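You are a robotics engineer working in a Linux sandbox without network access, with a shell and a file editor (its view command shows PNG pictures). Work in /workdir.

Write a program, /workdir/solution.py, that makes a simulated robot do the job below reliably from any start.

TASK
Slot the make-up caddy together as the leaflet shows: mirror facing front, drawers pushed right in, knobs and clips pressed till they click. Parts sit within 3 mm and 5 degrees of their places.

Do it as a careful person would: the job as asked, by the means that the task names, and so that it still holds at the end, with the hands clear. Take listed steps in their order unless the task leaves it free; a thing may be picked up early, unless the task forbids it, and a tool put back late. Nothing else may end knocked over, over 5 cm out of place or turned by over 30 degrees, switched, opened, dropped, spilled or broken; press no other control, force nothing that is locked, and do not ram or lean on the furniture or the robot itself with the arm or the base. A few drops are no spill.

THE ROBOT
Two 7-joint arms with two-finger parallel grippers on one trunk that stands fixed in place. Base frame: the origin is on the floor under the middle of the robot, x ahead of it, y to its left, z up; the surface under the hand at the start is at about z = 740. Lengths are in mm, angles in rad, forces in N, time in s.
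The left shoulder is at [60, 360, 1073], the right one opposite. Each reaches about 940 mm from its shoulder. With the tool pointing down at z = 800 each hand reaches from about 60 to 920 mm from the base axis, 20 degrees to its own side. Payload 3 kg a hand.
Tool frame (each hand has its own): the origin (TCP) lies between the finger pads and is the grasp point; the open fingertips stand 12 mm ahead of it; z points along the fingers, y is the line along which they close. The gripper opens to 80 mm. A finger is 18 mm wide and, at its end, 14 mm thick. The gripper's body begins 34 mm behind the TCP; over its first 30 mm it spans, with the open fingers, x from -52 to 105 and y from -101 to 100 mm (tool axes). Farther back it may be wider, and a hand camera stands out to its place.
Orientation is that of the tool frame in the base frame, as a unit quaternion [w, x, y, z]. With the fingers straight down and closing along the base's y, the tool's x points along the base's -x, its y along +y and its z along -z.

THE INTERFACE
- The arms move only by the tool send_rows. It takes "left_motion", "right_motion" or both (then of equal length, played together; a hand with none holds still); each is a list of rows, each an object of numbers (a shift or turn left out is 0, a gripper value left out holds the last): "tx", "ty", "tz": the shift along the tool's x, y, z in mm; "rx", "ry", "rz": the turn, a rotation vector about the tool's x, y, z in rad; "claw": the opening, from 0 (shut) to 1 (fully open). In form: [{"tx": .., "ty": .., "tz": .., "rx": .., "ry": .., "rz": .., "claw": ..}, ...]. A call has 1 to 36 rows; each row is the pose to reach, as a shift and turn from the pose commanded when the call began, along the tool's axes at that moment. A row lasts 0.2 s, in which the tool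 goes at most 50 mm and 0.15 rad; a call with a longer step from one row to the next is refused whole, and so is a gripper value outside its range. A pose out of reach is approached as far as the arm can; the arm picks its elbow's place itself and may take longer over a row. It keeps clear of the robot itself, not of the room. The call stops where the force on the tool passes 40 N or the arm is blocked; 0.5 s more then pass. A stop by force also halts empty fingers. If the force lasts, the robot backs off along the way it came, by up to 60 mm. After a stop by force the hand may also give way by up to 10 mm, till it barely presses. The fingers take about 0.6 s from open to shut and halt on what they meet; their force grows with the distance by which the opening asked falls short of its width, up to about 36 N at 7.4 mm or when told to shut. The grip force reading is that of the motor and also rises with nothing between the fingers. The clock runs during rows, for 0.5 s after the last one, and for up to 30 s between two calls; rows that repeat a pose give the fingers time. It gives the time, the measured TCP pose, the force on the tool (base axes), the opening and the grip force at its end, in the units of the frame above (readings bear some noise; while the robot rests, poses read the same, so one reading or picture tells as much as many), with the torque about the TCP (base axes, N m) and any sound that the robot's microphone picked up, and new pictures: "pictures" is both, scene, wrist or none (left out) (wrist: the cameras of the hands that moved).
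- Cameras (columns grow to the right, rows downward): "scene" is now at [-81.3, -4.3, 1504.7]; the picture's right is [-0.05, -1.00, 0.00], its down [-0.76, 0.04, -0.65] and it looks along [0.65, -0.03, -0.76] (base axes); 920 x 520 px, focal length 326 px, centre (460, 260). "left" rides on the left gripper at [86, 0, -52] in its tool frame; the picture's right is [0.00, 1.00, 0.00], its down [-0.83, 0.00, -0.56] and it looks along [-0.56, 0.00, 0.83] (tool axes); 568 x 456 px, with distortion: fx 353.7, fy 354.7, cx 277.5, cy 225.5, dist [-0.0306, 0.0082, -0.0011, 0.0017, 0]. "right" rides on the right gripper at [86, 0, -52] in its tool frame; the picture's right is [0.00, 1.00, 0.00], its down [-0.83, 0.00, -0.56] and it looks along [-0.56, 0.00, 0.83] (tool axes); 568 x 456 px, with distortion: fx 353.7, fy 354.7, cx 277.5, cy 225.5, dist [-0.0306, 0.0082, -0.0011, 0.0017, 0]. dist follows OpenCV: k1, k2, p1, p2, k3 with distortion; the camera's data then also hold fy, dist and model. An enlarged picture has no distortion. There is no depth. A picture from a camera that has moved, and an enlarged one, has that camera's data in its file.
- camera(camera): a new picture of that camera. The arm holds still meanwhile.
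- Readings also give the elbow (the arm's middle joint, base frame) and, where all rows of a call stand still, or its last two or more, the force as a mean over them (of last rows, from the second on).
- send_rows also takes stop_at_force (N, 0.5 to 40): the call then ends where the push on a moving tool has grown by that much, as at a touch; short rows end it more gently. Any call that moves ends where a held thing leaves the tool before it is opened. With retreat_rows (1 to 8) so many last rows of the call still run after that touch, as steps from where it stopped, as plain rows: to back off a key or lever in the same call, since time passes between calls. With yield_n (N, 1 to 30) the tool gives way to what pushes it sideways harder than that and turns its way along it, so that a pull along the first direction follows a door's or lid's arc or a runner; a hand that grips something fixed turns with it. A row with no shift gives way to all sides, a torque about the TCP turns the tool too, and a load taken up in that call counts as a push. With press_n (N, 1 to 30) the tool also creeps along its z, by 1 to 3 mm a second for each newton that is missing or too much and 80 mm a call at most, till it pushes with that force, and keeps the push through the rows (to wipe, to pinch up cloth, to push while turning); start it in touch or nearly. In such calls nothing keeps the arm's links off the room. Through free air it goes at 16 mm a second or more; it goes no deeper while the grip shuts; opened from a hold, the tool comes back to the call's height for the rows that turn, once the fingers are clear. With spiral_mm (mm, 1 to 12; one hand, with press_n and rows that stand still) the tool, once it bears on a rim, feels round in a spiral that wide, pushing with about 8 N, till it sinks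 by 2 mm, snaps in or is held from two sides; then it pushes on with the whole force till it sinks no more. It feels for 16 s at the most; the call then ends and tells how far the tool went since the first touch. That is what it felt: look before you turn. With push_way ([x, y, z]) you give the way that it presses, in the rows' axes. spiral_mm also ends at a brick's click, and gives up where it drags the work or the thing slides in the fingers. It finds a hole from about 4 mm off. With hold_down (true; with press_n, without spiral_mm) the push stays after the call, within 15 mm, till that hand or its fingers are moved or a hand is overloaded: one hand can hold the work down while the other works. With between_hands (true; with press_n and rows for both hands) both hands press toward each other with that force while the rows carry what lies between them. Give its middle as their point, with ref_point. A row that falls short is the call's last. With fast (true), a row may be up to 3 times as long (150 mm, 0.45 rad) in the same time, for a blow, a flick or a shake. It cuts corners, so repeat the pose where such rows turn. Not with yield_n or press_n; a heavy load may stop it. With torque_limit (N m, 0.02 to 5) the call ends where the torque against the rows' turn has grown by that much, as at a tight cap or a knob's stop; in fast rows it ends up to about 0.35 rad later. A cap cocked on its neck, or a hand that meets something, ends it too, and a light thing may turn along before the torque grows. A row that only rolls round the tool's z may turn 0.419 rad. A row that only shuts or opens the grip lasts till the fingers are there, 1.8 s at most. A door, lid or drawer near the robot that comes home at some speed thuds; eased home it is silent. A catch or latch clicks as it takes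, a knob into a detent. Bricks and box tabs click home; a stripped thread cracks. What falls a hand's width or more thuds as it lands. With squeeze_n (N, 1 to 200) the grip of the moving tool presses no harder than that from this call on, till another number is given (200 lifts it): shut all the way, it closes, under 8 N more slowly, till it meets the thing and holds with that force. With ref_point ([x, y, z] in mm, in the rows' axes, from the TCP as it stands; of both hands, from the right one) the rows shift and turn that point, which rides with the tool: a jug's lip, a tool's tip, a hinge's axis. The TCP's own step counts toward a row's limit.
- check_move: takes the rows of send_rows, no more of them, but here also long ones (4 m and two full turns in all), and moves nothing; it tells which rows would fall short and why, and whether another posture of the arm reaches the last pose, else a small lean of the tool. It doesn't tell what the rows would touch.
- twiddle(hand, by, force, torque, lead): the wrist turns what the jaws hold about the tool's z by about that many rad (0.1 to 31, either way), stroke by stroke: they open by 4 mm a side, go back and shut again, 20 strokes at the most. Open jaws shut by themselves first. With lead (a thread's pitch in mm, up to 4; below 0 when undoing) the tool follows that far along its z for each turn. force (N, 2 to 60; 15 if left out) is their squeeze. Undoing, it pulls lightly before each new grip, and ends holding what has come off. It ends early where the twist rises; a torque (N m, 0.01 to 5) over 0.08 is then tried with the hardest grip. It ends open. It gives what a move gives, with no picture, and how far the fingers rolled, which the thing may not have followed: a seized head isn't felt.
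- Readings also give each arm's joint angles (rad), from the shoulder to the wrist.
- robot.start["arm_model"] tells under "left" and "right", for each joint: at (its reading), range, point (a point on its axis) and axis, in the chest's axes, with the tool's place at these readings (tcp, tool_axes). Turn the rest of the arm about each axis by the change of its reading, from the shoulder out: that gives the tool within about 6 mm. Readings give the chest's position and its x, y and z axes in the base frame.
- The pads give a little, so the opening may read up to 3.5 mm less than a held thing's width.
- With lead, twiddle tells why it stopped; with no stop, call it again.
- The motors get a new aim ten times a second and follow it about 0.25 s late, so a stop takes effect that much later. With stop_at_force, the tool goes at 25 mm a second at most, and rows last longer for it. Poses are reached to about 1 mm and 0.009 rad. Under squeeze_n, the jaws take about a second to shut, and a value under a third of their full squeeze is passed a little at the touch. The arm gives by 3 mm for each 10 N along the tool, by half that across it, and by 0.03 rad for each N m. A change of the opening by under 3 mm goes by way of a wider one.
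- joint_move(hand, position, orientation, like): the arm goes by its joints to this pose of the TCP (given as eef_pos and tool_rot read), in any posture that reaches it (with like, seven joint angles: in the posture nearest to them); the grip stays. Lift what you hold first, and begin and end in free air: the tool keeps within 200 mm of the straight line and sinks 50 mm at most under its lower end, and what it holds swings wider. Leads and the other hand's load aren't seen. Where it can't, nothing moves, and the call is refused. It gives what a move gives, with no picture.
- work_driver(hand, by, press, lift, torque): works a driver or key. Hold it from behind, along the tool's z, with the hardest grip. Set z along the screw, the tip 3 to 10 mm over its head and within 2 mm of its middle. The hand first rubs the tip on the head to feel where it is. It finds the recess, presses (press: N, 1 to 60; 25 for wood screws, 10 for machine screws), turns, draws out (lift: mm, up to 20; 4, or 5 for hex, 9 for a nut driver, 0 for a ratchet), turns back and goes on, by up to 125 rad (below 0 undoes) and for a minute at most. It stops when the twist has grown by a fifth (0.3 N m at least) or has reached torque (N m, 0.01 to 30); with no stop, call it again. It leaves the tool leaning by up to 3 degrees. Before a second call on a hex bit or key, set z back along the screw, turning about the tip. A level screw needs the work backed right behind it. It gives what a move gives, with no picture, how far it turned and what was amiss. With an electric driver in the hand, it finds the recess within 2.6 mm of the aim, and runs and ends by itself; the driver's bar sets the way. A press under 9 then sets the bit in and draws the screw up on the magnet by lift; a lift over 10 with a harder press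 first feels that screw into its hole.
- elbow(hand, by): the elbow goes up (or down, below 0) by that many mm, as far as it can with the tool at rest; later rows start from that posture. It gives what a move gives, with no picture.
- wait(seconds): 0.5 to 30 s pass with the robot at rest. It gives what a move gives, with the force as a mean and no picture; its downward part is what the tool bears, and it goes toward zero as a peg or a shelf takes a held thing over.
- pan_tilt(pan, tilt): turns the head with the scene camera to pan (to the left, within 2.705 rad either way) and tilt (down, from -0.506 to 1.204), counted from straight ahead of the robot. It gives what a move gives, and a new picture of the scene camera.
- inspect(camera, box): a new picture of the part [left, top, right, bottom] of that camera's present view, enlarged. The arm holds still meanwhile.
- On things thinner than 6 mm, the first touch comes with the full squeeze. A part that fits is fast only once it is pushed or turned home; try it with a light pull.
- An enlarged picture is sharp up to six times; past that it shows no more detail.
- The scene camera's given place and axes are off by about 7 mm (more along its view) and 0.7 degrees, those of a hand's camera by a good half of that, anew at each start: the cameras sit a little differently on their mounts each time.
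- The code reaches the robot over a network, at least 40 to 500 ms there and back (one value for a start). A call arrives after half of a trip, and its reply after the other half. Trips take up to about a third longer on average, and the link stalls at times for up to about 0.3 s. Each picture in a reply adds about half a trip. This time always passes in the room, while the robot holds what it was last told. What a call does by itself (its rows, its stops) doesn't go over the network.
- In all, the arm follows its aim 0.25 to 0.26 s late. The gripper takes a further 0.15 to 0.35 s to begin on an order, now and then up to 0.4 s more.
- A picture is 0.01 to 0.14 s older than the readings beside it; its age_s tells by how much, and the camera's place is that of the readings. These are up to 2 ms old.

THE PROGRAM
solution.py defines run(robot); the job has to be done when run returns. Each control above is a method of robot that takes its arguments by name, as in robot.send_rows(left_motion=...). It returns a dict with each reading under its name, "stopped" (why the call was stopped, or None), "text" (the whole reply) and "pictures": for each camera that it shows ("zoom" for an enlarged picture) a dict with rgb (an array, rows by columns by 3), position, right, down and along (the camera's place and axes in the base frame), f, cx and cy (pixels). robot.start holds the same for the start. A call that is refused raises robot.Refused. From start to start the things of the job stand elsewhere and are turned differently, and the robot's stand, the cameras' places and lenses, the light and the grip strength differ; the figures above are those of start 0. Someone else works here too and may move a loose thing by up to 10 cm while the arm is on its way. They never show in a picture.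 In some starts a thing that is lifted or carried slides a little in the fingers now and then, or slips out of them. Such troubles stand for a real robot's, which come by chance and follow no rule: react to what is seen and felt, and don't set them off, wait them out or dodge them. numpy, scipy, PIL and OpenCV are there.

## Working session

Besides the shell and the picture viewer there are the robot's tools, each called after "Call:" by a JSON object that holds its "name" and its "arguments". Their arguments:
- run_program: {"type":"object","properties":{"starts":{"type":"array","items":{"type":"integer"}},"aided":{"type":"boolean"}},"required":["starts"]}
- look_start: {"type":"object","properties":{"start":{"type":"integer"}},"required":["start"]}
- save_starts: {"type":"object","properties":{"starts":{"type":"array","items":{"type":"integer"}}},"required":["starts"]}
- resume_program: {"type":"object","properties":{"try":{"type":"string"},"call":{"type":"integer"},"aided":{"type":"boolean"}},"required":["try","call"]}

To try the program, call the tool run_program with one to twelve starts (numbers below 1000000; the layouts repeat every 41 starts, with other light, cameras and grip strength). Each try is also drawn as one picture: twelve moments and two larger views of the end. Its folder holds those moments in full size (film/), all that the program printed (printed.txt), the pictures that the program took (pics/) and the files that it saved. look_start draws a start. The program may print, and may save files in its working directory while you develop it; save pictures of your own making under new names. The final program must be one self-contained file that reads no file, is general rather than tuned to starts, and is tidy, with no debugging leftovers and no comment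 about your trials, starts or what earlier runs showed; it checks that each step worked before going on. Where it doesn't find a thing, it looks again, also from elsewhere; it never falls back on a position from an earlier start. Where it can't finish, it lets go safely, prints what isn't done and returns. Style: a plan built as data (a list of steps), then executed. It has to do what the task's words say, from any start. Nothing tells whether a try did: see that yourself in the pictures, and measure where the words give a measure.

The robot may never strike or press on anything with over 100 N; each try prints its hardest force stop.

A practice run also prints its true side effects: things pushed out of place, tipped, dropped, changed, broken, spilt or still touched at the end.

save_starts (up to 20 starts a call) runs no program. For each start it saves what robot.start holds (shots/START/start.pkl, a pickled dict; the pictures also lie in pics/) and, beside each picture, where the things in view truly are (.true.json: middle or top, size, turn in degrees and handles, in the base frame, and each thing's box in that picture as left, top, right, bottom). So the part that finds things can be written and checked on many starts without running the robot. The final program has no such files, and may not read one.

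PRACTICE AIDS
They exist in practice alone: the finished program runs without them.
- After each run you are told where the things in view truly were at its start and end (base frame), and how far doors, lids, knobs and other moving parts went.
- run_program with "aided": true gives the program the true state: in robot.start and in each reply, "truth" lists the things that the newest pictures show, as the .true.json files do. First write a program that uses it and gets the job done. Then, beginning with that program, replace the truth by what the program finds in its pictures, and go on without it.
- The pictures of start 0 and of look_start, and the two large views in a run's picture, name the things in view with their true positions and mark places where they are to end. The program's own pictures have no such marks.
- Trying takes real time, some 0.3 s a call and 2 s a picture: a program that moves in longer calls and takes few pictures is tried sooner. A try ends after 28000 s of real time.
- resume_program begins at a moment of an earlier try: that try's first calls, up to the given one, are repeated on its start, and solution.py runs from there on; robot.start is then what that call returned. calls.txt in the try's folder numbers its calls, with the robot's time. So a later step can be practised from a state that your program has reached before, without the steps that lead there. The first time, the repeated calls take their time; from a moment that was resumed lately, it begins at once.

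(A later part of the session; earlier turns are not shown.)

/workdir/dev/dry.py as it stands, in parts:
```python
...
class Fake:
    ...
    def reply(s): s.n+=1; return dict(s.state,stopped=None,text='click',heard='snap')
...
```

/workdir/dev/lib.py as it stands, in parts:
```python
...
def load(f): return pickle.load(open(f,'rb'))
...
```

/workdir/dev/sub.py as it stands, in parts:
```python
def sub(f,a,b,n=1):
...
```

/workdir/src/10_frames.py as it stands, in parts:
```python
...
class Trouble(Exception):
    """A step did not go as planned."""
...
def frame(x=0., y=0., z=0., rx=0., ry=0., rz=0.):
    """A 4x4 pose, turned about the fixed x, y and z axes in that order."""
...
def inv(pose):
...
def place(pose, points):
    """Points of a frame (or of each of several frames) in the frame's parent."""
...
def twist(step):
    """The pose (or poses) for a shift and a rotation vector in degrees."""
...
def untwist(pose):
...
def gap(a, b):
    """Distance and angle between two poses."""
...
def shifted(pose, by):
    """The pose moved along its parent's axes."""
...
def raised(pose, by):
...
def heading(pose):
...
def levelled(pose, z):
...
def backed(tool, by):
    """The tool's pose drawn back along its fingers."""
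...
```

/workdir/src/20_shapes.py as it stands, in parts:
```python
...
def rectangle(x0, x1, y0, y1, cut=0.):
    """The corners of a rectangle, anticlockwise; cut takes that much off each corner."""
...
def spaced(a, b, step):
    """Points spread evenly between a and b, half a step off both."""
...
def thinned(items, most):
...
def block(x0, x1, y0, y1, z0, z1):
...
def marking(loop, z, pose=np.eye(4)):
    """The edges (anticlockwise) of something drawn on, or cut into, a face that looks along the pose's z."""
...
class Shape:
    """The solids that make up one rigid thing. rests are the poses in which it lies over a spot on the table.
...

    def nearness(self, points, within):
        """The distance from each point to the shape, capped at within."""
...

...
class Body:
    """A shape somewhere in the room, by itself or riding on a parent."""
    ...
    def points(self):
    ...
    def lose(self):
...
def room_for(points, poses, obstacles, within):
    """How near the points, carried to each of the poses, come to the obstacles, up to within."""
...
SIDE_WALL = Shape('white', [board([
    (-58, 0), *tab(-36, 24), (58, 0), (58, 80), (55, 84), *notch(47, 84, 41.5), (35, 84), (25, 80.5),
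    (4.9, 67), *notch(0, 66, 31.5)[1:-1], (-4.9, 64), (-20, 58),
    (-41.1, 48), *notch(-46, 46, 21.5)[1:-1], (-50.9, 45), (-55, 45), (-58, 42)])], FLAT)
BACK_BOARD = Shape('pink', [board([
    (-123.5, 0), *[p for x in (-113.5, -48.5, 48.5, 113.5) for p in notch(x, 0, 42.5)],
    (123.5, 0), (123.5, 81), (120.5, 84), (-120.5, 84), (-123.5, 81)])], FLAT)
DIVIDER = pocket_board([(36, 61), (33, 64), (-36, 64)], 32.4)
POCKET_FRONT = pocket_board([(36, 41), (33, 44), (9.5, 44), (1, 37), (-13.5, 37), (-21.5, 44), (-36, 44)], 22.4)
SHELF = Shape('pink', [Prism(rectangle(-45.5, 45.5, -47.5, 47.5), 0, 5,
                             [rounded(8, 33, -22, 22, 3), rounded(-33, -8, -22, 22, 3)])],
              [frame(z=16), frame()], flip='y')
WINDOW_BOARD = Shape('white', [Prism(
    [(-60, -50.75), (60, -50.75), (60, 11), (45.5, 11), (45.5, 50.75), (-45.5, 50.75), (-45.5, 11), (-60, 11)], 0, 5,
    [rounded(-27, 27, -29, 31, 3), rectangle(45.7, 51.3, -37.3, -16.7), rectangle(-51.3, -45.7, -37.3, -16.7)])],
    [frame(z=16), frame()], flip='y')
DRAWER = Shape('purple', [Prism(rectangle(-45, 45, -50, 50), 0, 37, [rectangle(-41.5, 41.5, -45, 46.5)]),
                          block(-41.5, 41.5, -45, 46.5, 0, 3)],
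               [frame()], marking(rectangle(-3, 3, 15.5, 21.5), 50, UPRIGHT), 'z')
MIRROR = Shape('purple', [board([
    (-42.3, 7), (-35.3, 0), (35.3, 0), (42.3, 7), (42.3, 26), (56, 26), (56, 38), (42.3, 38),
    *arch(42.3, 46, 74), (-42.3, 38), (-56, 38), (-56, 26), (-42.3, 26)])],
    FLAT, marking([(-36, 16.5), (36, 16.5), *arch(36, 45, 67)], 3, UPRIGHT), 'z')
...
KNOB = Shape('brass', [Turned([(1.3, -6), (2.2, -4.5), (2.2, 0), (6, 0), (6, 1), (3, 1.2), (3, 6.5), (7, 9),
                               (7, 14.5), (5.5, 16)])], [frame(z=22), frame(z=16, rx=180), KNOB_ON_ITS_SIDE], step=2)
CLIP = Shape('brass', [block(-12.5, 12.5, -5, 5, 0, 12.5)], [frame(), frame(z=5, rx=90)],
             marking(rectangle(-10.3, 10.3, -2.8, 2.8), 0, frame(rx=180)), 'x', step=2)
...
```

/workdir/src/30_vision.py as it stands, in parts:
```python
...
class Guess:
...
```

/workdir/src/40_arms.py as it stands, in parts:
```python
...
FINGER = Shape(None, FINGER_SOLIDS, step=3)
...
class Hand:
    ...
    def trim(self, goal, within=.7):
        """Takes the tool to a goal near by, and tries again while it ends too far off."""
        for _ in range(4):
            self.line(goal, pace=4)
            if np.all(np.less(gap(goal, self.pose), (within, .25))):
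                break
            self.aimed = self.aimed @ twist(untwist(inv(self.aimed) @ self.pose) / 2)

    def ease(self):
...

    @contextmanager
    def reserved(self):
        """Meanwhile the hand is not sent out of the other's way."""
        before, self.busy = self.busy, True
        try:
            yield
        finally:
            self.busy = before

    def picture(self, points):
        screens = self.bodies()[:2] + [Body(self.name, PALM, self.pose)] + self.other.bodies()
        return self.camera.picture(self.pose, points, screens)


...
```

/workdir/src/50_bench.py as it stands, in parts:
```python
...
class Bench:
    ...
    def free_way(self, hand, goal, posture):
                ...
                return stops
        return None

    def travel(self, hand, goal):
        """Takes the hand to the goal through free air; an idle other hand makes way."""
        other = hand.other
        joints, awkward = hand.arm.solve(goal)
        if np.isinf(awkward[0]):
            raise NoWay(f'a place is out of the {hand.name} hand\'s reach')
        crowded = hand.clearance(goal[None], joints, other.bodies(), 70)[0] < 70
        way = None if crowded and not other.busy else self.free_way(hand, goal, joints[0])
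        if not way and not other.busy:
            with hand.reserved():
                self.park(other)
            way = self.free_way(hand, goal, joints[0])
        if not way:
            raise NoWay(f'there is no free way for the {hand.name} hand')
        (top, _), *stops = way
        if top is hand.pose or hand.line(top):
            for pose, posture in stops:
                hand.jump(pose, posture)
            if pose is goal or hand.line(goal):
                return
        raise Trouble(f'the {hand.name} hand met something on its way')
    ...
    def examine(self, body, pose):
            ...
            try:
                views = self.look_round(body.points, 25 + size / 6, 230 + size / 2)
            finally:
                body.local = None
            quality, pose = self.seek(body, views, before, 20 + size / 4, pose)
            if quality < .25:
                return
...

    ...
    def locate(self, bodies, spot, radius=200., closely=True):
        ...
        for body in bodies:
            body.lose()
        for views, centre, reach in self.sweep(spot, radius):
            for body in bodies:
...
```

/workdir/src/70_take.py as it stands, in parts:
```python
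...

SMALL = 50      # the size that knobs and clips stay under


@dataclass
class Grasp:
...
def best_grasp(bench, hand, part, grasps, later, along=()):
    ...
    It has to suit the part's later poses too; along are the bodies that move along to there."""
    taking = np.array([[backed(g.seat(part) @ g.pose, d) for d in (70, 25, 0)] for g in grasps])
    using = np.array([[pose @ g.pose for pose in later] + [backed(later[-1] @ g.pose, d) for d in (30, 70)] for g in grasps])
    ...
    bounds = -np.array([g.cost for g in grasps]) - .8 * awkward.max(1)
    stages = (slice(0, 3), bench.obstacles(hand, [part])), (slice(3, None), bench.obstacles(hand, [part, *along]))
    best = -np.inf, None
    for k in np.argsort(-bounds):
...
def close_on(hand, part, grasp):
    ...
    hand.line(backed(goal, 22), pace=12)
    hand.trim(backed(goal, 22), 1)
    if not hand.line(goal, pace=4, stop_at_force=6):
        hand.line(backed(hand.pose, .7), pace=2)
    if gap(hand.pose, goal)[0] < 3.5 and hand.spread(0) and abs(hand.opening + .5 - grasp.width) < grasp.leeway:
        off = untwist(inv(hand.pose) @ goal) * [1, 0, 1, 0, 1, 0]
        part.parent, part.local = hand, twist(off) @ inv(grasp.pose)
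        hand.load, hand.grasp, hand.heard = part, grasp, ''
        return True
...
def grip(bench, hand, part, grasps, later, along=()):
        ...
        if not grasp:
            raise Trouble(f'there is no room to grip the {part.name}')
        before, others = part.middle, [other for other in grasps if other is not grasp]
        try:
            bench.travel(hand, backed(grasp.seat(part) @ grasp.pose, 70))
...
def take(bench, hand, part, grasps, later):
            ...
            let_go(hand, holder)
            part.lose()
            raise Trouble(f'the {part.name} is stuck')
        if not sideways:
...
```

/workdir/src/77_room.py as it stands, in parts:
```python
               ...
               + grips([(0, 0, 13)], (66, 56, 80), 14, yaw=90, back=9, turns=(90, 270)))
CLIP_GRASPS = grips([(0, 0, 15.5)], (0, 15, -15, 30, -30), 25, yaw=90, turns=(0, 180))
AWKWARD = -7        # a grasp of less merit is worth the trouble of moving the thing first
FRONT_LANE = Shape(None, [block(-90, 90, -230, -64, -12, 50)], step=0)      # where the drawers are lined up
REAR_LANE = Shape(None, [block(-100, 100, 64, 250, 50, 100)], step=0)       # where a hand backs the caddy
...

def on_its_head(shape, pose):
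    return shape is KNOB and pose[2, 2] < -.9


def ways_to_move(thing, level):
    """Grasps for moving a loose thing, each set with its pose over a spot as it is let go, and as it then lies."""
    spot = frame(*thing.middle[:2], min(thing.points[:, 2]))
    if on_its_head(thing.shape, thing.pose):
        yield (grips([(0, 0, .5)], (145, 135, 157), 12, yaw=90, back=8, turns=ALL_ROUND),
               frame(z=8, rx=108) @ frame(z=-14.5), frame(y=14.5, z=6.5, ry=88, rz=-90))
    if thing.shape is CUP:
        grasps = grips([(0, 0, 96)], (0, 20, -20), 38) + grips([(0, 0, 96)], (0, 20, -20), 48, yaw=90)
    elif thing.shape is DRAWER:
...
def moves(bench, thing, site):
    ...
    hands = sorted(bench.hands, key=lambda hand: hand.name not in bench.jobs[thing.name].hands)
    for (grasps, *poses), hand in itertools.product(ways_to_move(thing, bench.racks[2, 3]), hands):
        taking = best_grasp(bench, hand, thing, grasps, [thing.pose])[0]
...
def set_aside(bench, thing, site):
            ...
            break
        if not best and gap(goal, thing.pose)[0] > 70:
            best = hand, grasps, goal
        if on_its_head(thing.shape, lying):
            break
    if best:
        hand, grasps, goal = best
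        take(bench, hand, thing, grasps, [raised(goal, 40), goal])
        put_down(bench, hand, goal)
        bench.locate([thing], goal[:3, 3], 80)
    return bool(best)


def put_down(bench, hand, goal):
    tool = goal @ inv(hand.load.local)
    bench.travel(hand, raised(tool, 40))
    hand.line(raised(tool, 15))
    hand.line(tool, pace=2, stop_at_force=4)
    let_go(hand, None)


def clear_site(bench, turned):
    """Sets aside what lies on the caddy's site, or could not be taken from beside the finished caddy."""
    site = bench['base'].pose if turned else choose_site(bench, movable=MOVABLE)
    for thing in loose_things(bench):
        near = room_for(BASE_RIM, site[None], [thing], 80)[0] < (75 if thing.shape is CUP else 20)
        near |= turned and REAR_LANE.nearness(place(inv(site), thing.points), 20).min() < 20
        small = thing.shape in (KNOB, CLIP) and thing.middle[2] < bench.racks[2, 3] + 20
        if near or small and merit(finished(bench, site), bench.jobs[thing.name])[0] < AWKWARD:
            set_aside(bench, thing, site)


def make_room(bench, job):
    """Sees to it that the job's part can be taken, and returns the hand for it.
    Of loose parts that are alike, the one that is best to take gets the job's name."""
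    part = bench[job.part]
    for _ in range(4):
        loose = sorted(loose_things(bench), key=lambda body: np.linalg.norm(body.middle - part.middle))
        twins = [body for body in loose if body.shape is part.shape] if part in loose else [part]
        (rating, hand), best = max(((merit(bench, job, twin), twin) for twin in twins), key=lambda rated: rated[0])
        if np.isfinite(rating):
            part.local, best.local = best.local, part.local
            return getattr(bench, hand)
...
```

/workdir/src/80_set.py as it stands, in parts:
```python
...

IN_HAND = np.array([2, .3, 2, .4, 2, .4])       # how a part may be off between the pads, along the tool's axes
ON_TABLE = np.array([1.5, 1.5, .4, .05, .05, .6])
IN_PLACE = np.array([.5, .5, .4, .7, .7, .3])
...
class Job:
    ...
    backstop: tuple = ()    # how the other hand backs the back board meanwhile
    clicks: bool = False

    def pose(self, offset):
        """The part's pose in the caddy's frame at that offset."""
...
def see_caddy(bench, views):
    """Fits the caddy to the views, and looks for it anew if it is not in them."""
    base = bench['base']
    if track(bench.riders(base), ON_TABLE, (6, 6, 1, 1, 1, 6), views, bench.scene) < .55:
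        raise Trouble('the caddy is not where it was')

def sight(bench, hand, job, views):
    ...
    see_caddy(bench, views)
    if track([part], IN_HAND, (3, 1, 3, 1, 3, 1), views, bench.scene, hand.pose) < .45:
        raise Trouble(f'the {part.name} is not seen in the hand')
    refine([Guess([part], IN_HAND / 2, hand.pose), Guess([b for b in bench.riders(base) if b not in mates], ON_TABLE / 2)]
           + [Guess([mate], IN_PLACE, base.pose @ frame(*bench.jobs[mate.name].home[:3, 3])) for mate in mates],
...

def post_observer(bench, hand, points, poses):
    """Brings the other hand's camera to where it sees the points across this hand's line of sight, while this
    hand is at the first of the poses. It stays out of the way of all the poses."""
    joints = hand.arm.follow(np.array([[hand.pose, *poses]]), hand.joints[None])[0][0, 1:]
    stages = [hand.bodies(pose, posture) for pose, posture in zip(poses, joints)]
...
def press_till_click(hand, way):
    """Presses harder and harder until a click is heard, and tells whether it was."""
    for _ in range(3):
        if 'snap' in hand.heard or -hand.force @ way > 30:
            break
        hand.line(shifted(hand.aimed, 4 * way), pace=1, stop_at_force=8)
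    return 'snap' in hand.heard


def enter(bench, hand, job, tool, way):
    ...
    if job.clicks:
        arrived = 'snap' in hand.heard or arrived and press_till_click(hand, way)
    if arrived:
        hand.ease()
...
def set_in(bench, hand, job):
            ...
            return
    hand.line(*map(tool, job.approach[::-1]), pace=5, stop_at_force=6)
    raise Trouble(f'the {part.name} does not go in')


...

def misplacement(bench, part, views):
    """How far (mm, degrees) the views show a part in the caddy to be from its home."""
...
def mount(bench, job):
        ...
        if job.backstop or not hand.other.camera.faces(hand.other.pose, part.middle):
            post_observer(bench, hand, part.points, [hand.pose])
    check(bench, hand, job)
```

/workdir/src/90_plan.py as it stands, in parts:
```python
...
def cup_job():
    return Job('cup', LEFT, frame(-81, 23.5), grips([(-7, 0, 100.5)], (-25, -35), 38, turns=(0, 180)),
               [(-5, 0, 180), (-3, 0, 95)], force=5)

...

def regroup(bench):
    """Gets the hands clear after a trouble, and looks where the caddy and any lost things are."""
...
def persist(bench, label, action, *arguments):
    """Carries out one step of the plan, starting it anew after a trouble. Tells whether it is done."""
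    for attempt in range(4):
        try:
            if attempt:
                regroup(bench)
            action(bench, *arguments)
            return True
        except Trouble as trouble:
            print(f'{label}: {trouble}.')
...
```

```bash
cd /workdir && cat > src/72_regrasp.py <<'EOF'


# ---------------------------------------------------------------------- changing the grip on a part

@lru_cache
def all_grasps(shape):
    """Grasps from all round, between faces that lie across one of the shape's axes."""
    found = []
    for closing, tilt in itertools.product((frame(), frame(rz=90), frame(rx=90)), range(0, 360, 15)):
        axes = closing @ frame(ry=tilt)
        skin = place(inv(axes), shape.skin)
        skin = skin[np.argsort(skin[:, 1])]
        spots = spaced([skin[:, 0].min() - 8], [skin[:, 0].max() + 8], min(shape.size / 8, 8))[:, 0]
        for x, depth in itertools.product(spots, (4, 9, 16)):
            strip = skin[abs(skin[:, 0] - x) < 11]
            tip = strip[:, 2].min() + depth
            strip = strip[strip[:, 2] < tip + 1]
            for piece in np.split(strip, np.flatnonzero(np.diff(strip[:, 1]) > 22) + 1):
                low, high = piece[[0, -1], 1]
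                touched = piece[(abs(piece[:, 0] - x) < 8) & (piece[:, 2] < tip - .5)]
                one, other = (touched[abs(touched[:, 1] - side) < .5, ::2] for side in (low, high))
                facing = one[(np.linalg.norm(one[:, None] - other, axis=2) < 2.2).any(1)]
                if 3 < high - low < 75 and len(facing) > 3 and np.ptp(facing, axis=0).min() > 1.9:
                    pose = axes @ frame(x, (low + high) / 2, tip - 12)
                    cost = (15 / (2 + np.linalg.norm(np.ptp(facing, axis=0))) + (high - low > 68)
                            + np.linalg.norm(pose[:3, 3] - shape.middle) / 120)
                    found += [Grasp(pose @ frame(rz=spin), high - low, min(high - low + 12, FULL_OPENING), cost, 0, 0, 2.5)
                              for spin in (0, 180)]
    room = room_for(thinned(shape.skin, 300), inv(np.array([g.pose for g in found])),
                    [Body('hand', PALM_WITH_CAMERA, np.eye(4))], 5)
    return [grasp for grasp, space in zip(found, room) if space > 4]


def hand_room(grasps, pose, obstacles, within, back=0., shut=False):
    """For each grasp of a thing at that pose, how near the fingers come to the obstacles, and how near the palm."""
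    tools = np.array([backed(pose @ frame(rz=grasp.turn) @ grasp.pose, back) for grasp in grasps])
    fingers = tools[:, None] @ np.array([finger_poses(grasp.width if shut else grasp.opening) for grasp in grasps])
    return (room_for(thinned(FINGER.skin, 150), fingers.reshape(-1, 4, 4), obstacles, within).reshape(-1, 2).min(1),
            room_for(thinned(PALM_WITH_CAMERA.skin, 300), tools, obstacles, within))


def cheapest(grasps, most):
    """Some of the grasps, spread over all of them but mostly cheap ones."""
    order = np.argsort([grasp.cost for grasp in grasps] + np.random.default_rng(0).gumbel(size=len(grasps)) / 2)
    return [grasps[k] for k in order[:most]]


def roomy(grasps, pose, obstacles):
    """Those grasps of a thing at that pose that come from above and leave the hand clear of the obstacles."""
    grasps = [grasp for grasp in grasps if (pose @ grasp.pose)[2, 2] < -.2]
    room = np.min(hand_room(grasps, pose, obstacles, 2), 0) if grasps else []
    return [grasp for grasp, space in zip(grasps, room) if space > .7]


def beside(held, grasps):
    """Those of the grasps by which one hand can come and go while the other does so by held; tight ones cost more."""
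    if not grasps:
        return []
    tool = frame(rz=held.turn) @ held.pose
    palm = [Body('hand', PALM_WITH_CAMERA, tool)]
    fingers = [Body('finger', FINGER, backed(tool, back) @ finger)
               for opening, back in ((held.width, 0), (held.opening, 0), (held.opening, 25)) for finger in finger_poses(opening)]
    room = np.min(hand_room(grasps, np.eye(4), palm, 45), 0) - HAND_MARGIN
    for back, shut in ((0, True), (0, False), (25, False)):
        fingers_room, palm_room = hand_room(grasps, np.eye(4), fingers, 45, back, shut)
        room = np.min([room, fingers_room - FINGER_MARGIN, palm_room - HAND_MARGIN], 0)
    return [replace(grasp, cost=grasp.cost + 3 * np.exp(-space / 8)) for grasp, space in zip(grasps, room) if space > 0]


def leaving_free(grasps, wanted):
    """Those of the grasps that leave one of the wanted grasps free for the other hand."""
    found = {}
    for other in cheapest(wanted, 6):
        found = {**{id(grasp.pose): grasp for grasp in beside(other, grasps)}, **found}
    return list(found.values())


def meeting(bench, giver, grasps, later):
    """A pose for the giver in which the other hand can take its load over, and the grasp for that; or None."""
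    taker, part, count = giver.other, giver.load, 4000
    dice = np.random.default_rng(int(giver.reply['clock']))
    picks = dice.integers(len(grasps), size=count)
    spots = dice.uniform((380, -220, TABLE_LEVEL + 170), (620, 220, TABLE_LEVEL + 380), (count, 3))
    poses = twist(np.c_[spots, Rotation.random(count, random_state=dice).as_rotvec(degrees=True)]) @ frame(*-part.shape.middle)
    giving, taking = poses @ inv(part.local), poses @ np.array([frame(rz=g.turn) @ g.pose for g in grasps])[picks]
    costs = np.array([grasp.cost for grasp in grasps])[picks] + spots[:, 2] / 150
    inward = sum(tools[:, :3, 2] @ (.3, -.6 * hand.side, -.7) for hand, tools in ((giver, giving), (taker, taking)))
    some = np.argsort(costs / 8 - inward)[:400]
    postures, awkward = giver.arm.solve(giving[some])
    costs = costs[some] + awkward + taker.arm.solve(taking[some])[1]
    failures = np.zeros(len(grasps))
    for k in np.argsort(costs)[:np.isfinite(costs).sum()]:
        pose, pick = giving[some[k]], picks[some[k]]
        away = np.array([[pose, backed(pose, 70)]])
        (joints,), (awkward,) = giver.arm.follow(away, postures[k:k + 1])
        if failures[pick] > 2 or failures.sum() > 40 or np.isinf(awkward[1]) or (
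                giver.clearance(away[0], joints, bench.obstacles(giver), 40).min() < 30):
            continue
        with giver.pretending(pose, postures[k]):
            start = backed(taking[some[k]], 70)
            if best_grasp(bench, taker, part, [grasps[pick]], later or [part.pose])[0] > AWKWARD * 2 and (
                    bench.free_way(taker, start, taker.arm.solve(start)[0][0])):
                return pose, grasps[pick]
        failures[pick] += 1
    return None


def hand_over(bench, job):
    """Passes a part to the other hand, which takes it as its job wants or else so that the first hand can.
    Tells whether there was a way to."""
    part = bench[job.part]
    giver, taker = part.parent, part.parent.other
    held = replace(giver.grasp, pose=inv(part.local), turn=0)
    wanted = [grasp for grasp in job.grasps if not grasp.lean]

    def choices():
        if taker.name in job.hands:
            yield beside(held, wanted), job.path(bench['base'].pose)
        free = beside(held, cheapest(all_grasps(part.shape), 600))
        yield leaving_free(free, wanted) if giver.name in job.hands else free, None

    bench.park(taker)
    for grasps, later in choices():
        found = grasps and meeting(bench, giver, grasps, later)
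        if found:
            bench.travel(giver, found[0])
            with giver.reserved():
                grip(bench, taker, part, [found[1]], later or [part.pose])
            let_go(giver, taker)
            return True
    return False


def pick_up(bench, job):
    """Takes a part that lies awkwardly by any grasp, best by one that leaves the job's grasps free for the other hand."""
    part = bench[job.part]
    grasps = cheapest(roomy(all_grasps(part.shape), part.pose, bench.obstacles(bench.left, [part])), 200)
    handy = leaving_free(grasps, [grasp for grasp in job.grasps if not grasp.lean])
    choices = [(hand, grasps, 0) for hand in bench.hands] + [
        (hand, handy, 4) for hand in bench.hands if hand.other.name in job.hands]
    hand, grasps, _ = max(choices, key=lambda choice: best_grasp(bench, choice[0], part, choice[1], [part.pose])[0] + choice[2])
    take(bench, hand, part, grasps, [part.pose])
EOF
cat > /tmp/e3.py <<'EOF'
exec(open('dev/sub.py').read())
f='src/40_arms.py'
sub(f,'''        for _ in range(4):
            self.line(goal, pace=4)
            if np.all(np.less(gap(goal, self.pose), (within, .25))):
                break
            self.aimed = self.aimed @ twist(untwist(inv(self.aimed) @ self.pose) / 2)
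''','''        for attempt in range(4):
            if np.all(np.less(gap(goal, self.pose), (within, .36 * within))):
                break
            if attempt:
                self.aimed = self.aimed @ twist(untwist(inv(self.aimed) @ self.pose) / 2)
            self.line(goal, pace=4)
''')
sub(f,'''    def picture(self, points):
        screens''','''    @contextmanager
    def pretending(self, pose, joints):
        """Meanwhile the hand counts as being at that pose."""
        before, self.pose, self.joints = (self.pose, self.joints), pose, joints
        try:
            yield
        finally:
            self.pose, self.joints = before

    def picture(self, points):
        screens''')
f='src/70_take.py'
sub(f,'''    hand.trim(backed(goal, 22), 1)
    if not hand.line(goal, pace=4, stop_at_force=6):
        hand.line(backed(hand.pose, .7), pace=2)
''','''    if hand.line(goal, pace=4, stop_at_force=6):
        hand.trim(goal, 1.4)
    else:
        hand.line(backed(hand.pose, .7), pace=2)
''')
sub(f,'''            part.lose()
            raise Trouble(f'the {part.name} is stuck')''','''            raise Trouble(f'the {part.name} is stuck')''')
sub(f,"hand.load, hand.grasp, hand.heard = part, grasp, ''","hand.load, hand.grasp, hand.heard, hand.other.heard = part, grasp, '', ''")
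sub(f,'''    taking = np.array([[backed(g.seat''','''    if not grasps:
        return -np.inf, None
    taking = np.array([[backed(g.seat''')
sub(f,'''    stages = (slice(0, 3), bench.obstacles(hand, [part])), (slice(3, None), bench.obstacles(hand, [part, *along]))
''','''    holder = hand.other.bodies() if part.parent is hand.other else []
    stages = (slice(0, 3), bench.obstacles(hand, [part]) + holder), (slice(3, None), bench.obstacles(hand, [part, *along]))
''')
sub(f,'''SMALL = 50      # the size that knobs and clips stay under
''','''SMALL = 50          # the size that knobs and clips stay under
AWKWARD = -7        # a grasp of less merit is worth the trouble of moving the thing first
FINGER_MARGIN, HAND_MARGIN = 3, 15      # kept between the fingers of the two hands, and between their other parts
''')
f='src/20_shapes.py'
sub(f,'''               [frame()], marking(rectangle(-3''','''               [frame(), frame(z=37, rx=180), frame(z=45, ry=90), frame(z=50, rx=90)], marking(rectangle(-3''')
sub(f,'''    def nearness(self, points, within):''','''    def standing(self, attitude):
        """The pose, turned as that one is, in which the shape stands on the level z = 0 over the origin."""
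        turned = frame(*-place(attitude, self.middle)) @ attitude
        return raised(turned, -place(turned, self.skin)[:, 2].min())

    def nearness(self, points, within):''')
f='src/77_room.py'
sub(f,'''AWKWARD = -7        # a grasp of less merit is worth the trouble of moving the thing first
''','')
sub(f,'''def on_its_head(shape, pose):
    return shape is KNOB and pose[2, 2] < -.9


def ways_to_move(thing, level):
    """Grasps for moving a loose thing, each set with its pose over a spot as it is let go, and as it then lies."""
    spot = frame(*thing.middle[:2], min(thing.points[:, 2]))
    if on_its_head(thing.shape, thing.pose):
        yield (grips([(0, 0, .5)], (145, 135, 157), 12, yaw=90, back=8, turns=ALL_ROUND),
               frame(z=8, rx=108) @ frame(z=-14.5), frame(y=14.5, z=6.5, ry=88, rz=-90))
    if thing.shape is CUP:
''','''def upset(shape, pose):
    """Whether a thing has to be turned over before it can be set in."""
    return pose[2, 2] < (-.9 if shape is KNOB else .9)


def ways_to_move(bench, thing):
    """Grasps for moving a loose thing, each set with its pose over a spot as it is let go, and as it then lies."""
    spot, level = frame(*thing.middle[:2], min(thing.points[:, 2])), bench.racks[2, 3]
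    if upset(thing.shape, thing.pose) and thing.shape is KNOB:
        yield (grips([(0, 0, .5)], (145, 135, 157), 12, yaw=90, back=8, turns=ALL_ROUND),
               frame(z=8, rx=108) @ frame(z=-14.5), frame(y=14.5, z=6.5, ry=88, rz=-90))
    elif upset(thing.shape, thing.pose):
        possible = roomy(all_grasps(thing.shape), thing.pose, bench.obstacles(bench.left, [thing]))
        for rest in map(thing.shape.standing, (np.eye(4), frame(rx=90), frame(rx=-90))):
            if rest[2, 2] > thing.pose[2, 2] + .1:
                yield cheapest(roomy(possible, raised(spot @ rest, level - spot[2, 3]), bench.surroundings[:1]), 40), rest, rest
        return
    if thing.shape is CUP:
''')
sub(f,"ways_to_move(thing, bench.racks[2, 3])","ways_to_move(bench, thing)")
sub(f,'''        if not best and gap(goal, thing.pose)[0] > 70:
            best = hand, grasps, goal
        if on_its_head(thing.shape, lying):
            break
''','''        if not best and np.any(np.greater(gap(goal, thing.pose), 70)):
            best = hand, grasps, goal
        if best and upset(thing.shape, lying):
            break
''')
sub(f,'''        put_down(bench, hand, goal)
        bench.locate([thing], goal[:3, 3], 80)
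''','''        put_down(bench, hand, goal)
''')
sub(f,'''def put_down(bench, hand, goal):
    tool = goal @ inv(hand.load.local)
    bench.travel(hand, raised(tool, 40))
    hand.line(raised(tool, 15))
    hand.line(tool, pace=2, stop_at_force=4)
    let_go(hand, None)
''','''def put_down(bench, hand, goal):
    """Puts the load on the table, and looks how it has come to lie."""
    thing, tool = hand.load, goal @ inv(hand.load.local)
    bench.travel(hand, raised(tool, 40))
    hand.line(raised(tool, 15))
    hand.line(tool, pace=2, stop_at_force=4)
    let_go(hand, None)
    bench.examine(thing, thing.pose)
    if not thing.known:
        bench.locate([thing], goal[:3, 3], 120)


def lay_down(bench, hand):
    """Puts the load on a free spot: in a pose of rest if the grip allows, or else as near to one as it can."""
    part = hand.load
    spots = [spot @ frame(rz=turn) for spot in free_spots(bench, hand, part, bench['base'].pose) for turn in TURNS]
    for attitude in [*part.shape.rests, *(frame(rx=roll) @ DOWN @ part.local for roll in (45, -45, 0))]:
        goals = np.array(spots) @ part.shape.standing(attitude)
        tools = goals @ inv(part.local)
        joints, awkward = hand.arm.solve(tools)
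        obstacles = bench.obstacles(hand)
        with hand.pretending(hand.pose, hand.joints):
            hand.load = None
            awkward[hand.clearance(tools, joints, obstacles, 3, hand.grasp.opening) < .7] = np.inf
            hand.load = part
        if np.isfinite(awkward).any():
            return put_down(bench, hand, goals[awkward.argmin()])
    raise Trouble(f'there is no place to lay the {part.name} down')
''')
sub(f,'''        obstacles = bench.obstacles(hand)
        with hand.pretending(hand.pose, hand.joints):
            hand.load = None
            awkward[hand.clearance(tools, joints, obstacles, 3, hand.grasp.opening) < .7] = np.inf
            hand.load = part
''','''        awkward[hand.clearance(raised(tools, 1.5), joints, bench.obstacles(hand), 3, hand.grasp.opening) < 1.2] = np.inf
''')
sub(f,'''    """Sees to it that the job's part can be taken, and returns the hand for it.
''','''    """Sees to it that the job's part can be taken as the job wants, and returns the hand for that, or None.
''')
sub(f,'''            break
    raise Trouble(f'there is no room to grip the {part.name}')
''','''            break
    return None


def fetch(bench, job):
    """Gets the job's part into a hand that holds it as the job wants, and returns that hand."""
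    part = bench[job.part]
    if part.parent not in bench.hands:
        hand = make_room(bench, job)
        if hand:
            take(bench, hand, part, job.grasps, job.path(bench['base'].pose))
        else:
            pick_up(bench, job)
    for _ in range(5):
        hand = part.parent
        if hand.name in job.hands and any(hand.grasp.pose is grasp.pose for grasp in job.grasps):
            return hand
        if not hand_over(bench, job):
            lay_down(bench, hand)
            break
    raise Trouble(f'the {part.name} is not held as it has to be')
''')
f='src/50_bench.py'
sub(f,'''            try:
                views = self.look_round(body.points, 25 + size / 6, 230 + size / 2)
            finally:
                body.local = None
''','''            views = self.look_round(body.points, 25 + size / 6, 230 + size / 2)
            body.last_seen, body.local = pose, None
''')
sub(f,'''            body.last_seen, body.local = pose, None
''','''            body.lose()
''')

f='src/80_set.py'
sub(f,'''IN_HAND = np.array([2, .3, 2, .4, 2, .4])       # how a part may be off between the pads, along the tool's axes
''','')
sub(f,'''    """Fits the caddy to the views, and looks for it anew if it is not in them."""
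    base = bench['base']
    if track(bench.riders(base), ON_TABLE, (6, 6, 1, 1, 1, 6), views, bench.scene) < .55:
''','''    """Fits the caddy to the views."""
    base = bench['base']
    base.pose = levelled(base.pose, bench.racks[2, 3] + 12)
    if track(bench.riders(base), ON_TABLE, (6, 6, 1, 1, 1, 6), views, bench.scene) < .5:
''')
sub(f,"track([part], IN_HAND, (3, 1, 3, 1, 3, 1), views","track([part], in_hand_spread(part), (4, 1, 4, 1, 4, 1), views")
sub(f,"Guess([part], IN_HAND / 2, hand.pose), Guess([b for","Guess([part], in_hand_spread(part) / 2, hand.pose),\n            Guess([b for")
sub(f,'''    """Presses harder and harder until a click is heard, and tells whether it was."""
    for _ in range(3):
        if 'snap' in hand.heard or -hand.force @ way > 30:
            break
        hand.line(shifted(hand.aimed, 4 * way), pace=1, stop_at_force=8)
    return 'snap' in hand.heard
''','''    """Presses harder, and rocks the part a little, until a click is heard. Tells whether it was."""
    give = .15 + .15 * (way @ hand.pose[:3, 2]) ** 2        # mm for each N
    pressed, pivot = shifted(hand.pose, 24 * give * way), frame(*place(hand.load.local, hand.load.shape.middle))
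    for angle in (0, 2.5, -2.5, 5, -5):
        if 'snap' in hand.heard or not hand.line(pressed @ pivot @ frame(ry=angle) @ inv(pivot), pace=1.5):
            break
    return 'snap' in hand.heard
''')
sub(f,'''        arrived = 'snap' in hand.heard or arrived and press_till_click(hand, way)
''','''        arrived = 'snap' in hand.heard or arrived and (press_till_click(hand, way) or bool(job.pushes))
''')
sub(f,'''    hand.line(*map(tool, job.approach[::-1]), pace=5, stop_at_force=6)
    raise''','''    hand.line(*map(tool, job.approach[::-1]), pace=5, stop_at_force=6)
    hand.grasp = replace(hand.grasp, pose=inv(part.local))      # it is no longer trusted as the job's grasp
    raise''')
s=open(f).read()
i=s.index('def misplacement(')
s=s[:i]+'''def shift_home(bench, hand, job):
    """Lifts a part that stands free a little, and puts it down on its place."""
    part, base = bench[job.part], bench['base']
    grip(bench, hand, part, job.grasps, [part.pose])
    goal = base.pose @ job.home @ inv(part.local)
    hand.line(raised(hand.aimed, 3), raised(goal, 3), pace=2)
    hand.trim(raised(goal, 3))
    hand.line(goal, pace=1, stop_at_force=4)
    let_go(hand, base)
    hand.spread(FULL_OPENING)


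def misplacement(bench, part, views):
    """How far (mm, degrees) the views show a part in the caddy to be from its home."""
    job, base = bench.jobs[part.name], bench['base']
    see_caddy(bench, views)
    spread = np.r_[.5 + 2 * np.abs(job.way) + job.play, .7, .7, .7]
    anchor = frame(*part.middle) @ frame(rz=heading(base.pose))
    support = track([part], spread, (5, 5, 2, 4, 4, 4), views, bench.scene, anchor)
    middle = frame(*part.shape.middle)
    return gap(job.home @ middle, part.local @ middle) if support > .5 else (np.inf, np.inf)


def check(bench, hand, job):
    """Makes sure that a part sits in its place, and helps it there if it is short of it."""
    part = bench[job.part]
    for tolerance in (2, 2, 2.4, 2.8):
        with hand.reserved():
            post_observer(bench, hand, part.points, [hand.pose], anew=False)
        distance, angle = misplacement(bench, part, both_views(bench, hand, part))
        if job.clicks and 'snap' in hand.heard and np.isfinite(distance) or not job.clicks and distance < tolerance and angle < 4:
            print(f'{part.name}: {distance:.1f} mm and {angle:.1f} degrees from its place')
            part.local = part.local if any(job.play) else job.home
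            return
        if np.isinf(distance):
            break
        if any(job.play):
            shift_home(bench, hand, job)
        elif job.pushes:
            push_home(bench, hand, job)
    part.lose()
    raise Trouble(f'the {part.name} does not sit right')


def adopt(bench, job, within):
    """Counts a loose part to the caddy if it is no farther than that from its home, on its way in."""
    part, home = bench[job.part], bench['base'].pose @ job.home
    shape, way = part.shape, bench['base'].pose[:3, :3] @ job.way
    short = np.clip((place(home, shape.middle) - part.middle) @ way, 0, within)
    seen = inv(shifted(home, -short * way)) @ part.pose
    marked = shape.mark is None or shape is CUP or np.linalg.norm((place(seen, shape.mark[:, :3]) - shape.mark[:, :3]).mean(0)) < 5
    if shape.nearness(place(seen, shape.skin), 5).max() < 3 and marked:
        part.parent, part.pose = bench['base'], shifted(home, -short * way)


def mount(bench, job):
    """Fetches a part, sets it in and checks it. Called again, it goes on from how things stand."""
    part, base = bench[job.part], bench['base']
    if not part.parent and (not job.clicks or 'snap' in bench.left.heard):
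        adopt(bench, job, 2)
    if not part.parent and job.pushes and not job.clicks and np.isinf(merit(bench, job)[0]):
        adopt(bench, job, 50)
    if part.parent is base:
        hand = getattr(bench, job.hands[0])
        bench.look(hand, part.points)
    else:
        hand = fetch(bench, job)
        with hand.reserved():
            set_in(bench, hand, job)
            let_go(hand, base)
            hand.spread(FULL_OPENING)
    check(bench, hand, job)
'''
open(f,'w').write(s)
sub(f,'''    clicks: bool = False
''','''    clicks: bool = False
    play: tuple = (0, 0, 0)     # how far from home nothing guides it
''')
sub(f,'''def post_observer(bench, hand, points, poses):
    """Brings the other hand's camera to where it sees the points across this hand's line of sight, while this
    hand is at the first of the poses. It stays out of the way of all the poses."""
''','''def post_observer(bench, hand, points, poses):
    """Brings the other hand's camera to where it sees the points across this hand's line of sight, while this
    hand is at the first of the poses. It stays out of the way of all the poses."""
''')
sub(f,"post_observer(bench, hand, part.points, [hand.pose], anew=False)","post_observer(bench, hand, part.points, [hand.pose])")

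f='src/90_plan.py'
sub(f,"[(-5, 0, 180), (-3, 0, 95)], force=5)","[(-5, 0, 180), (-3, 0, 95)], force=5, play=(2, 1, 0))")
sub('src/77_room.py',"grips([(0, 0, 15.5)], (0, 15","grips([(0, 0, 16)], (0, 15")
s=open(f).read()
i=s.index('def regroup(')
s=s[:i]+'''def regroup(bench, label):
    """Gets the hands clear after a trouble, and looks where the caddy and any lost things are."""
    for hand in bench.hands:
        hand.line(backed(hand.pose, 30), pace=5, stop_at_force=8)
    for hand in bench.hands:
        bench.park(hand)
    if label == PLAN[0][0]:
        return
    base = bench['base']
    view = base.known and bench.look_with_either(base.points, distances=(320,))
    if not view or track(bench.riders(base), ON_TABLE, (6, 6, 1, 1, 1, 6), [view], bench.scene) < .5:
        bench.locate([base], (base.pose if base.known else base.last_seen)[:3, 3])
    for body in bench.things.values():
        if body.local is None:
            bench.locate([body], body.last_seen[:3, 3])
            if body.name != label:
                adopt(bench, bench.jobs[body.name], 2)
            for other in loose_things(bench):
                if other is not body and np.linalg.norm(other.middle - body.middle) < body.shape.size / 2 + 80:
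                    view = bench.look_with_either(other.points)
                    if view and not recheck(bench, other, [view]):
                        bench.locate([other], other.middle)
    for hand in bench.hands:
        if hand.load and hand.load.name != label:
            lay_down(bench, hand)


def persist(bench, label, action, *arguments):
    """Carries out one step of the plan, starting it anew after a trouble. Tells whether it is done."""
    patience = 10
    while patience > 0:
        try:
            if patience < 10:
                regroup(bench, label)
            action(bench, *arguments)
            return True
        except Exception as trouble:
            print(f'{label}: {trouble}.')
            patience -= 5 if isinstance(trouble, Missing) else 1
    return False


def withdraw(bench):
    """Lays down whatever a hand still holds, and takes the hands out of the way."""
    for hand, step in itertools.product(bench.hands, (lay_down, Bench.park)):
        try:
            if hand.load or step is not lay_down:
                step(bench, hand)
        except Exception as trouble:
            print(f'{hand.name} hand: {trouble}.')


def run(robot):
    bench = Bench(robot, JOBS)
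    for index, step in enumerate(PLAN):
        if not persist(bench, *step):
            print('Not done: ' + '; '.join(label for label, *_ in PLAN[index:]) + '.')
            break
    else:
        print('The caddy is assembled.')
    withdraw(bench)
'''
open(f,'w').write(s)
EOF
python /tmp/e3.py && cat > dev/t15.py <<'EOF'
exec(open('/workdir/dev/lib.py').read())
for n in 'RIGHT_POST_WALL SIDE_WALL BACK_BOARD DIVIDER POCKET_FRONT SHELF WINDOW_BOARD DRAWER MIRROR KNOB CLIP CUP'.split():
    s=eval(n); t=time.time(); G=all_grasps(s); t1=time.time()-t
    table=[Body('t',Shape(None,[block(-900,900,-900,900,-60,0)],step=0),np.eye(4))]
    out=[]
    for r in s.rests:
        g=roomy(G,s.standing(r),table); out.append((len(g),sorted({round(x.width) for x in g})))
    print(n,len(G),f'{t1:.1f}s',f'{time.time()-t-t1:.1f}s',out)
print(len(FINGER.skin),len(PALM_WITH_CAMERA.skin))
EOF
python dev/t15.py
```

```text
RIGHT_POST_WALL 2038 0.5s 0.0s [(32, [5, 20]), (56, [20, 21, 24, 25])]
SIDE_WALL 1627 0.2s 0.0s [(2, [45]), (2, [45])]
BACK_BOARD 2378 0.4s 0.0s [(0, []), (0, [])]
DIVIDER 2370 0.2s 0.1s [(37, [64, 72]), (37, [64, 72])]
POCKET_FRONT 1937 0.2s 0.1s [(31, [44, 52, 72]), (31, [44, 52, 72])]
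SHELF 1988 0.3s 0.0s [(32, [12, 16]), (32, [12, 16])]
WINDOW_BOARD 2678 0.4s 0.1s [(55, [20, 22, 33, 62]), (55, [20, 22, 33, 62])]
DRAWER 2334 0.3s 0.2s [(642, [3, 4, 5]), (0, []), (642, [4, 5, 37]), (662, [4, 37])]
MIRROR 1762 0.2s 0.0s [(12, [12, 74]), (12, [12, 74])]
KNOB 248 0.1s 0.0s [(112, [14]), (4, [14]), (10, [14])]
CLIP 2968 0.3s 0.1s [(286, [10, 25]), (254, [13, 25])]
CUP 1640 0.2s 0.1s [(518, [38, 48]), (266, [48]), (314, [38])]
670 6198
```

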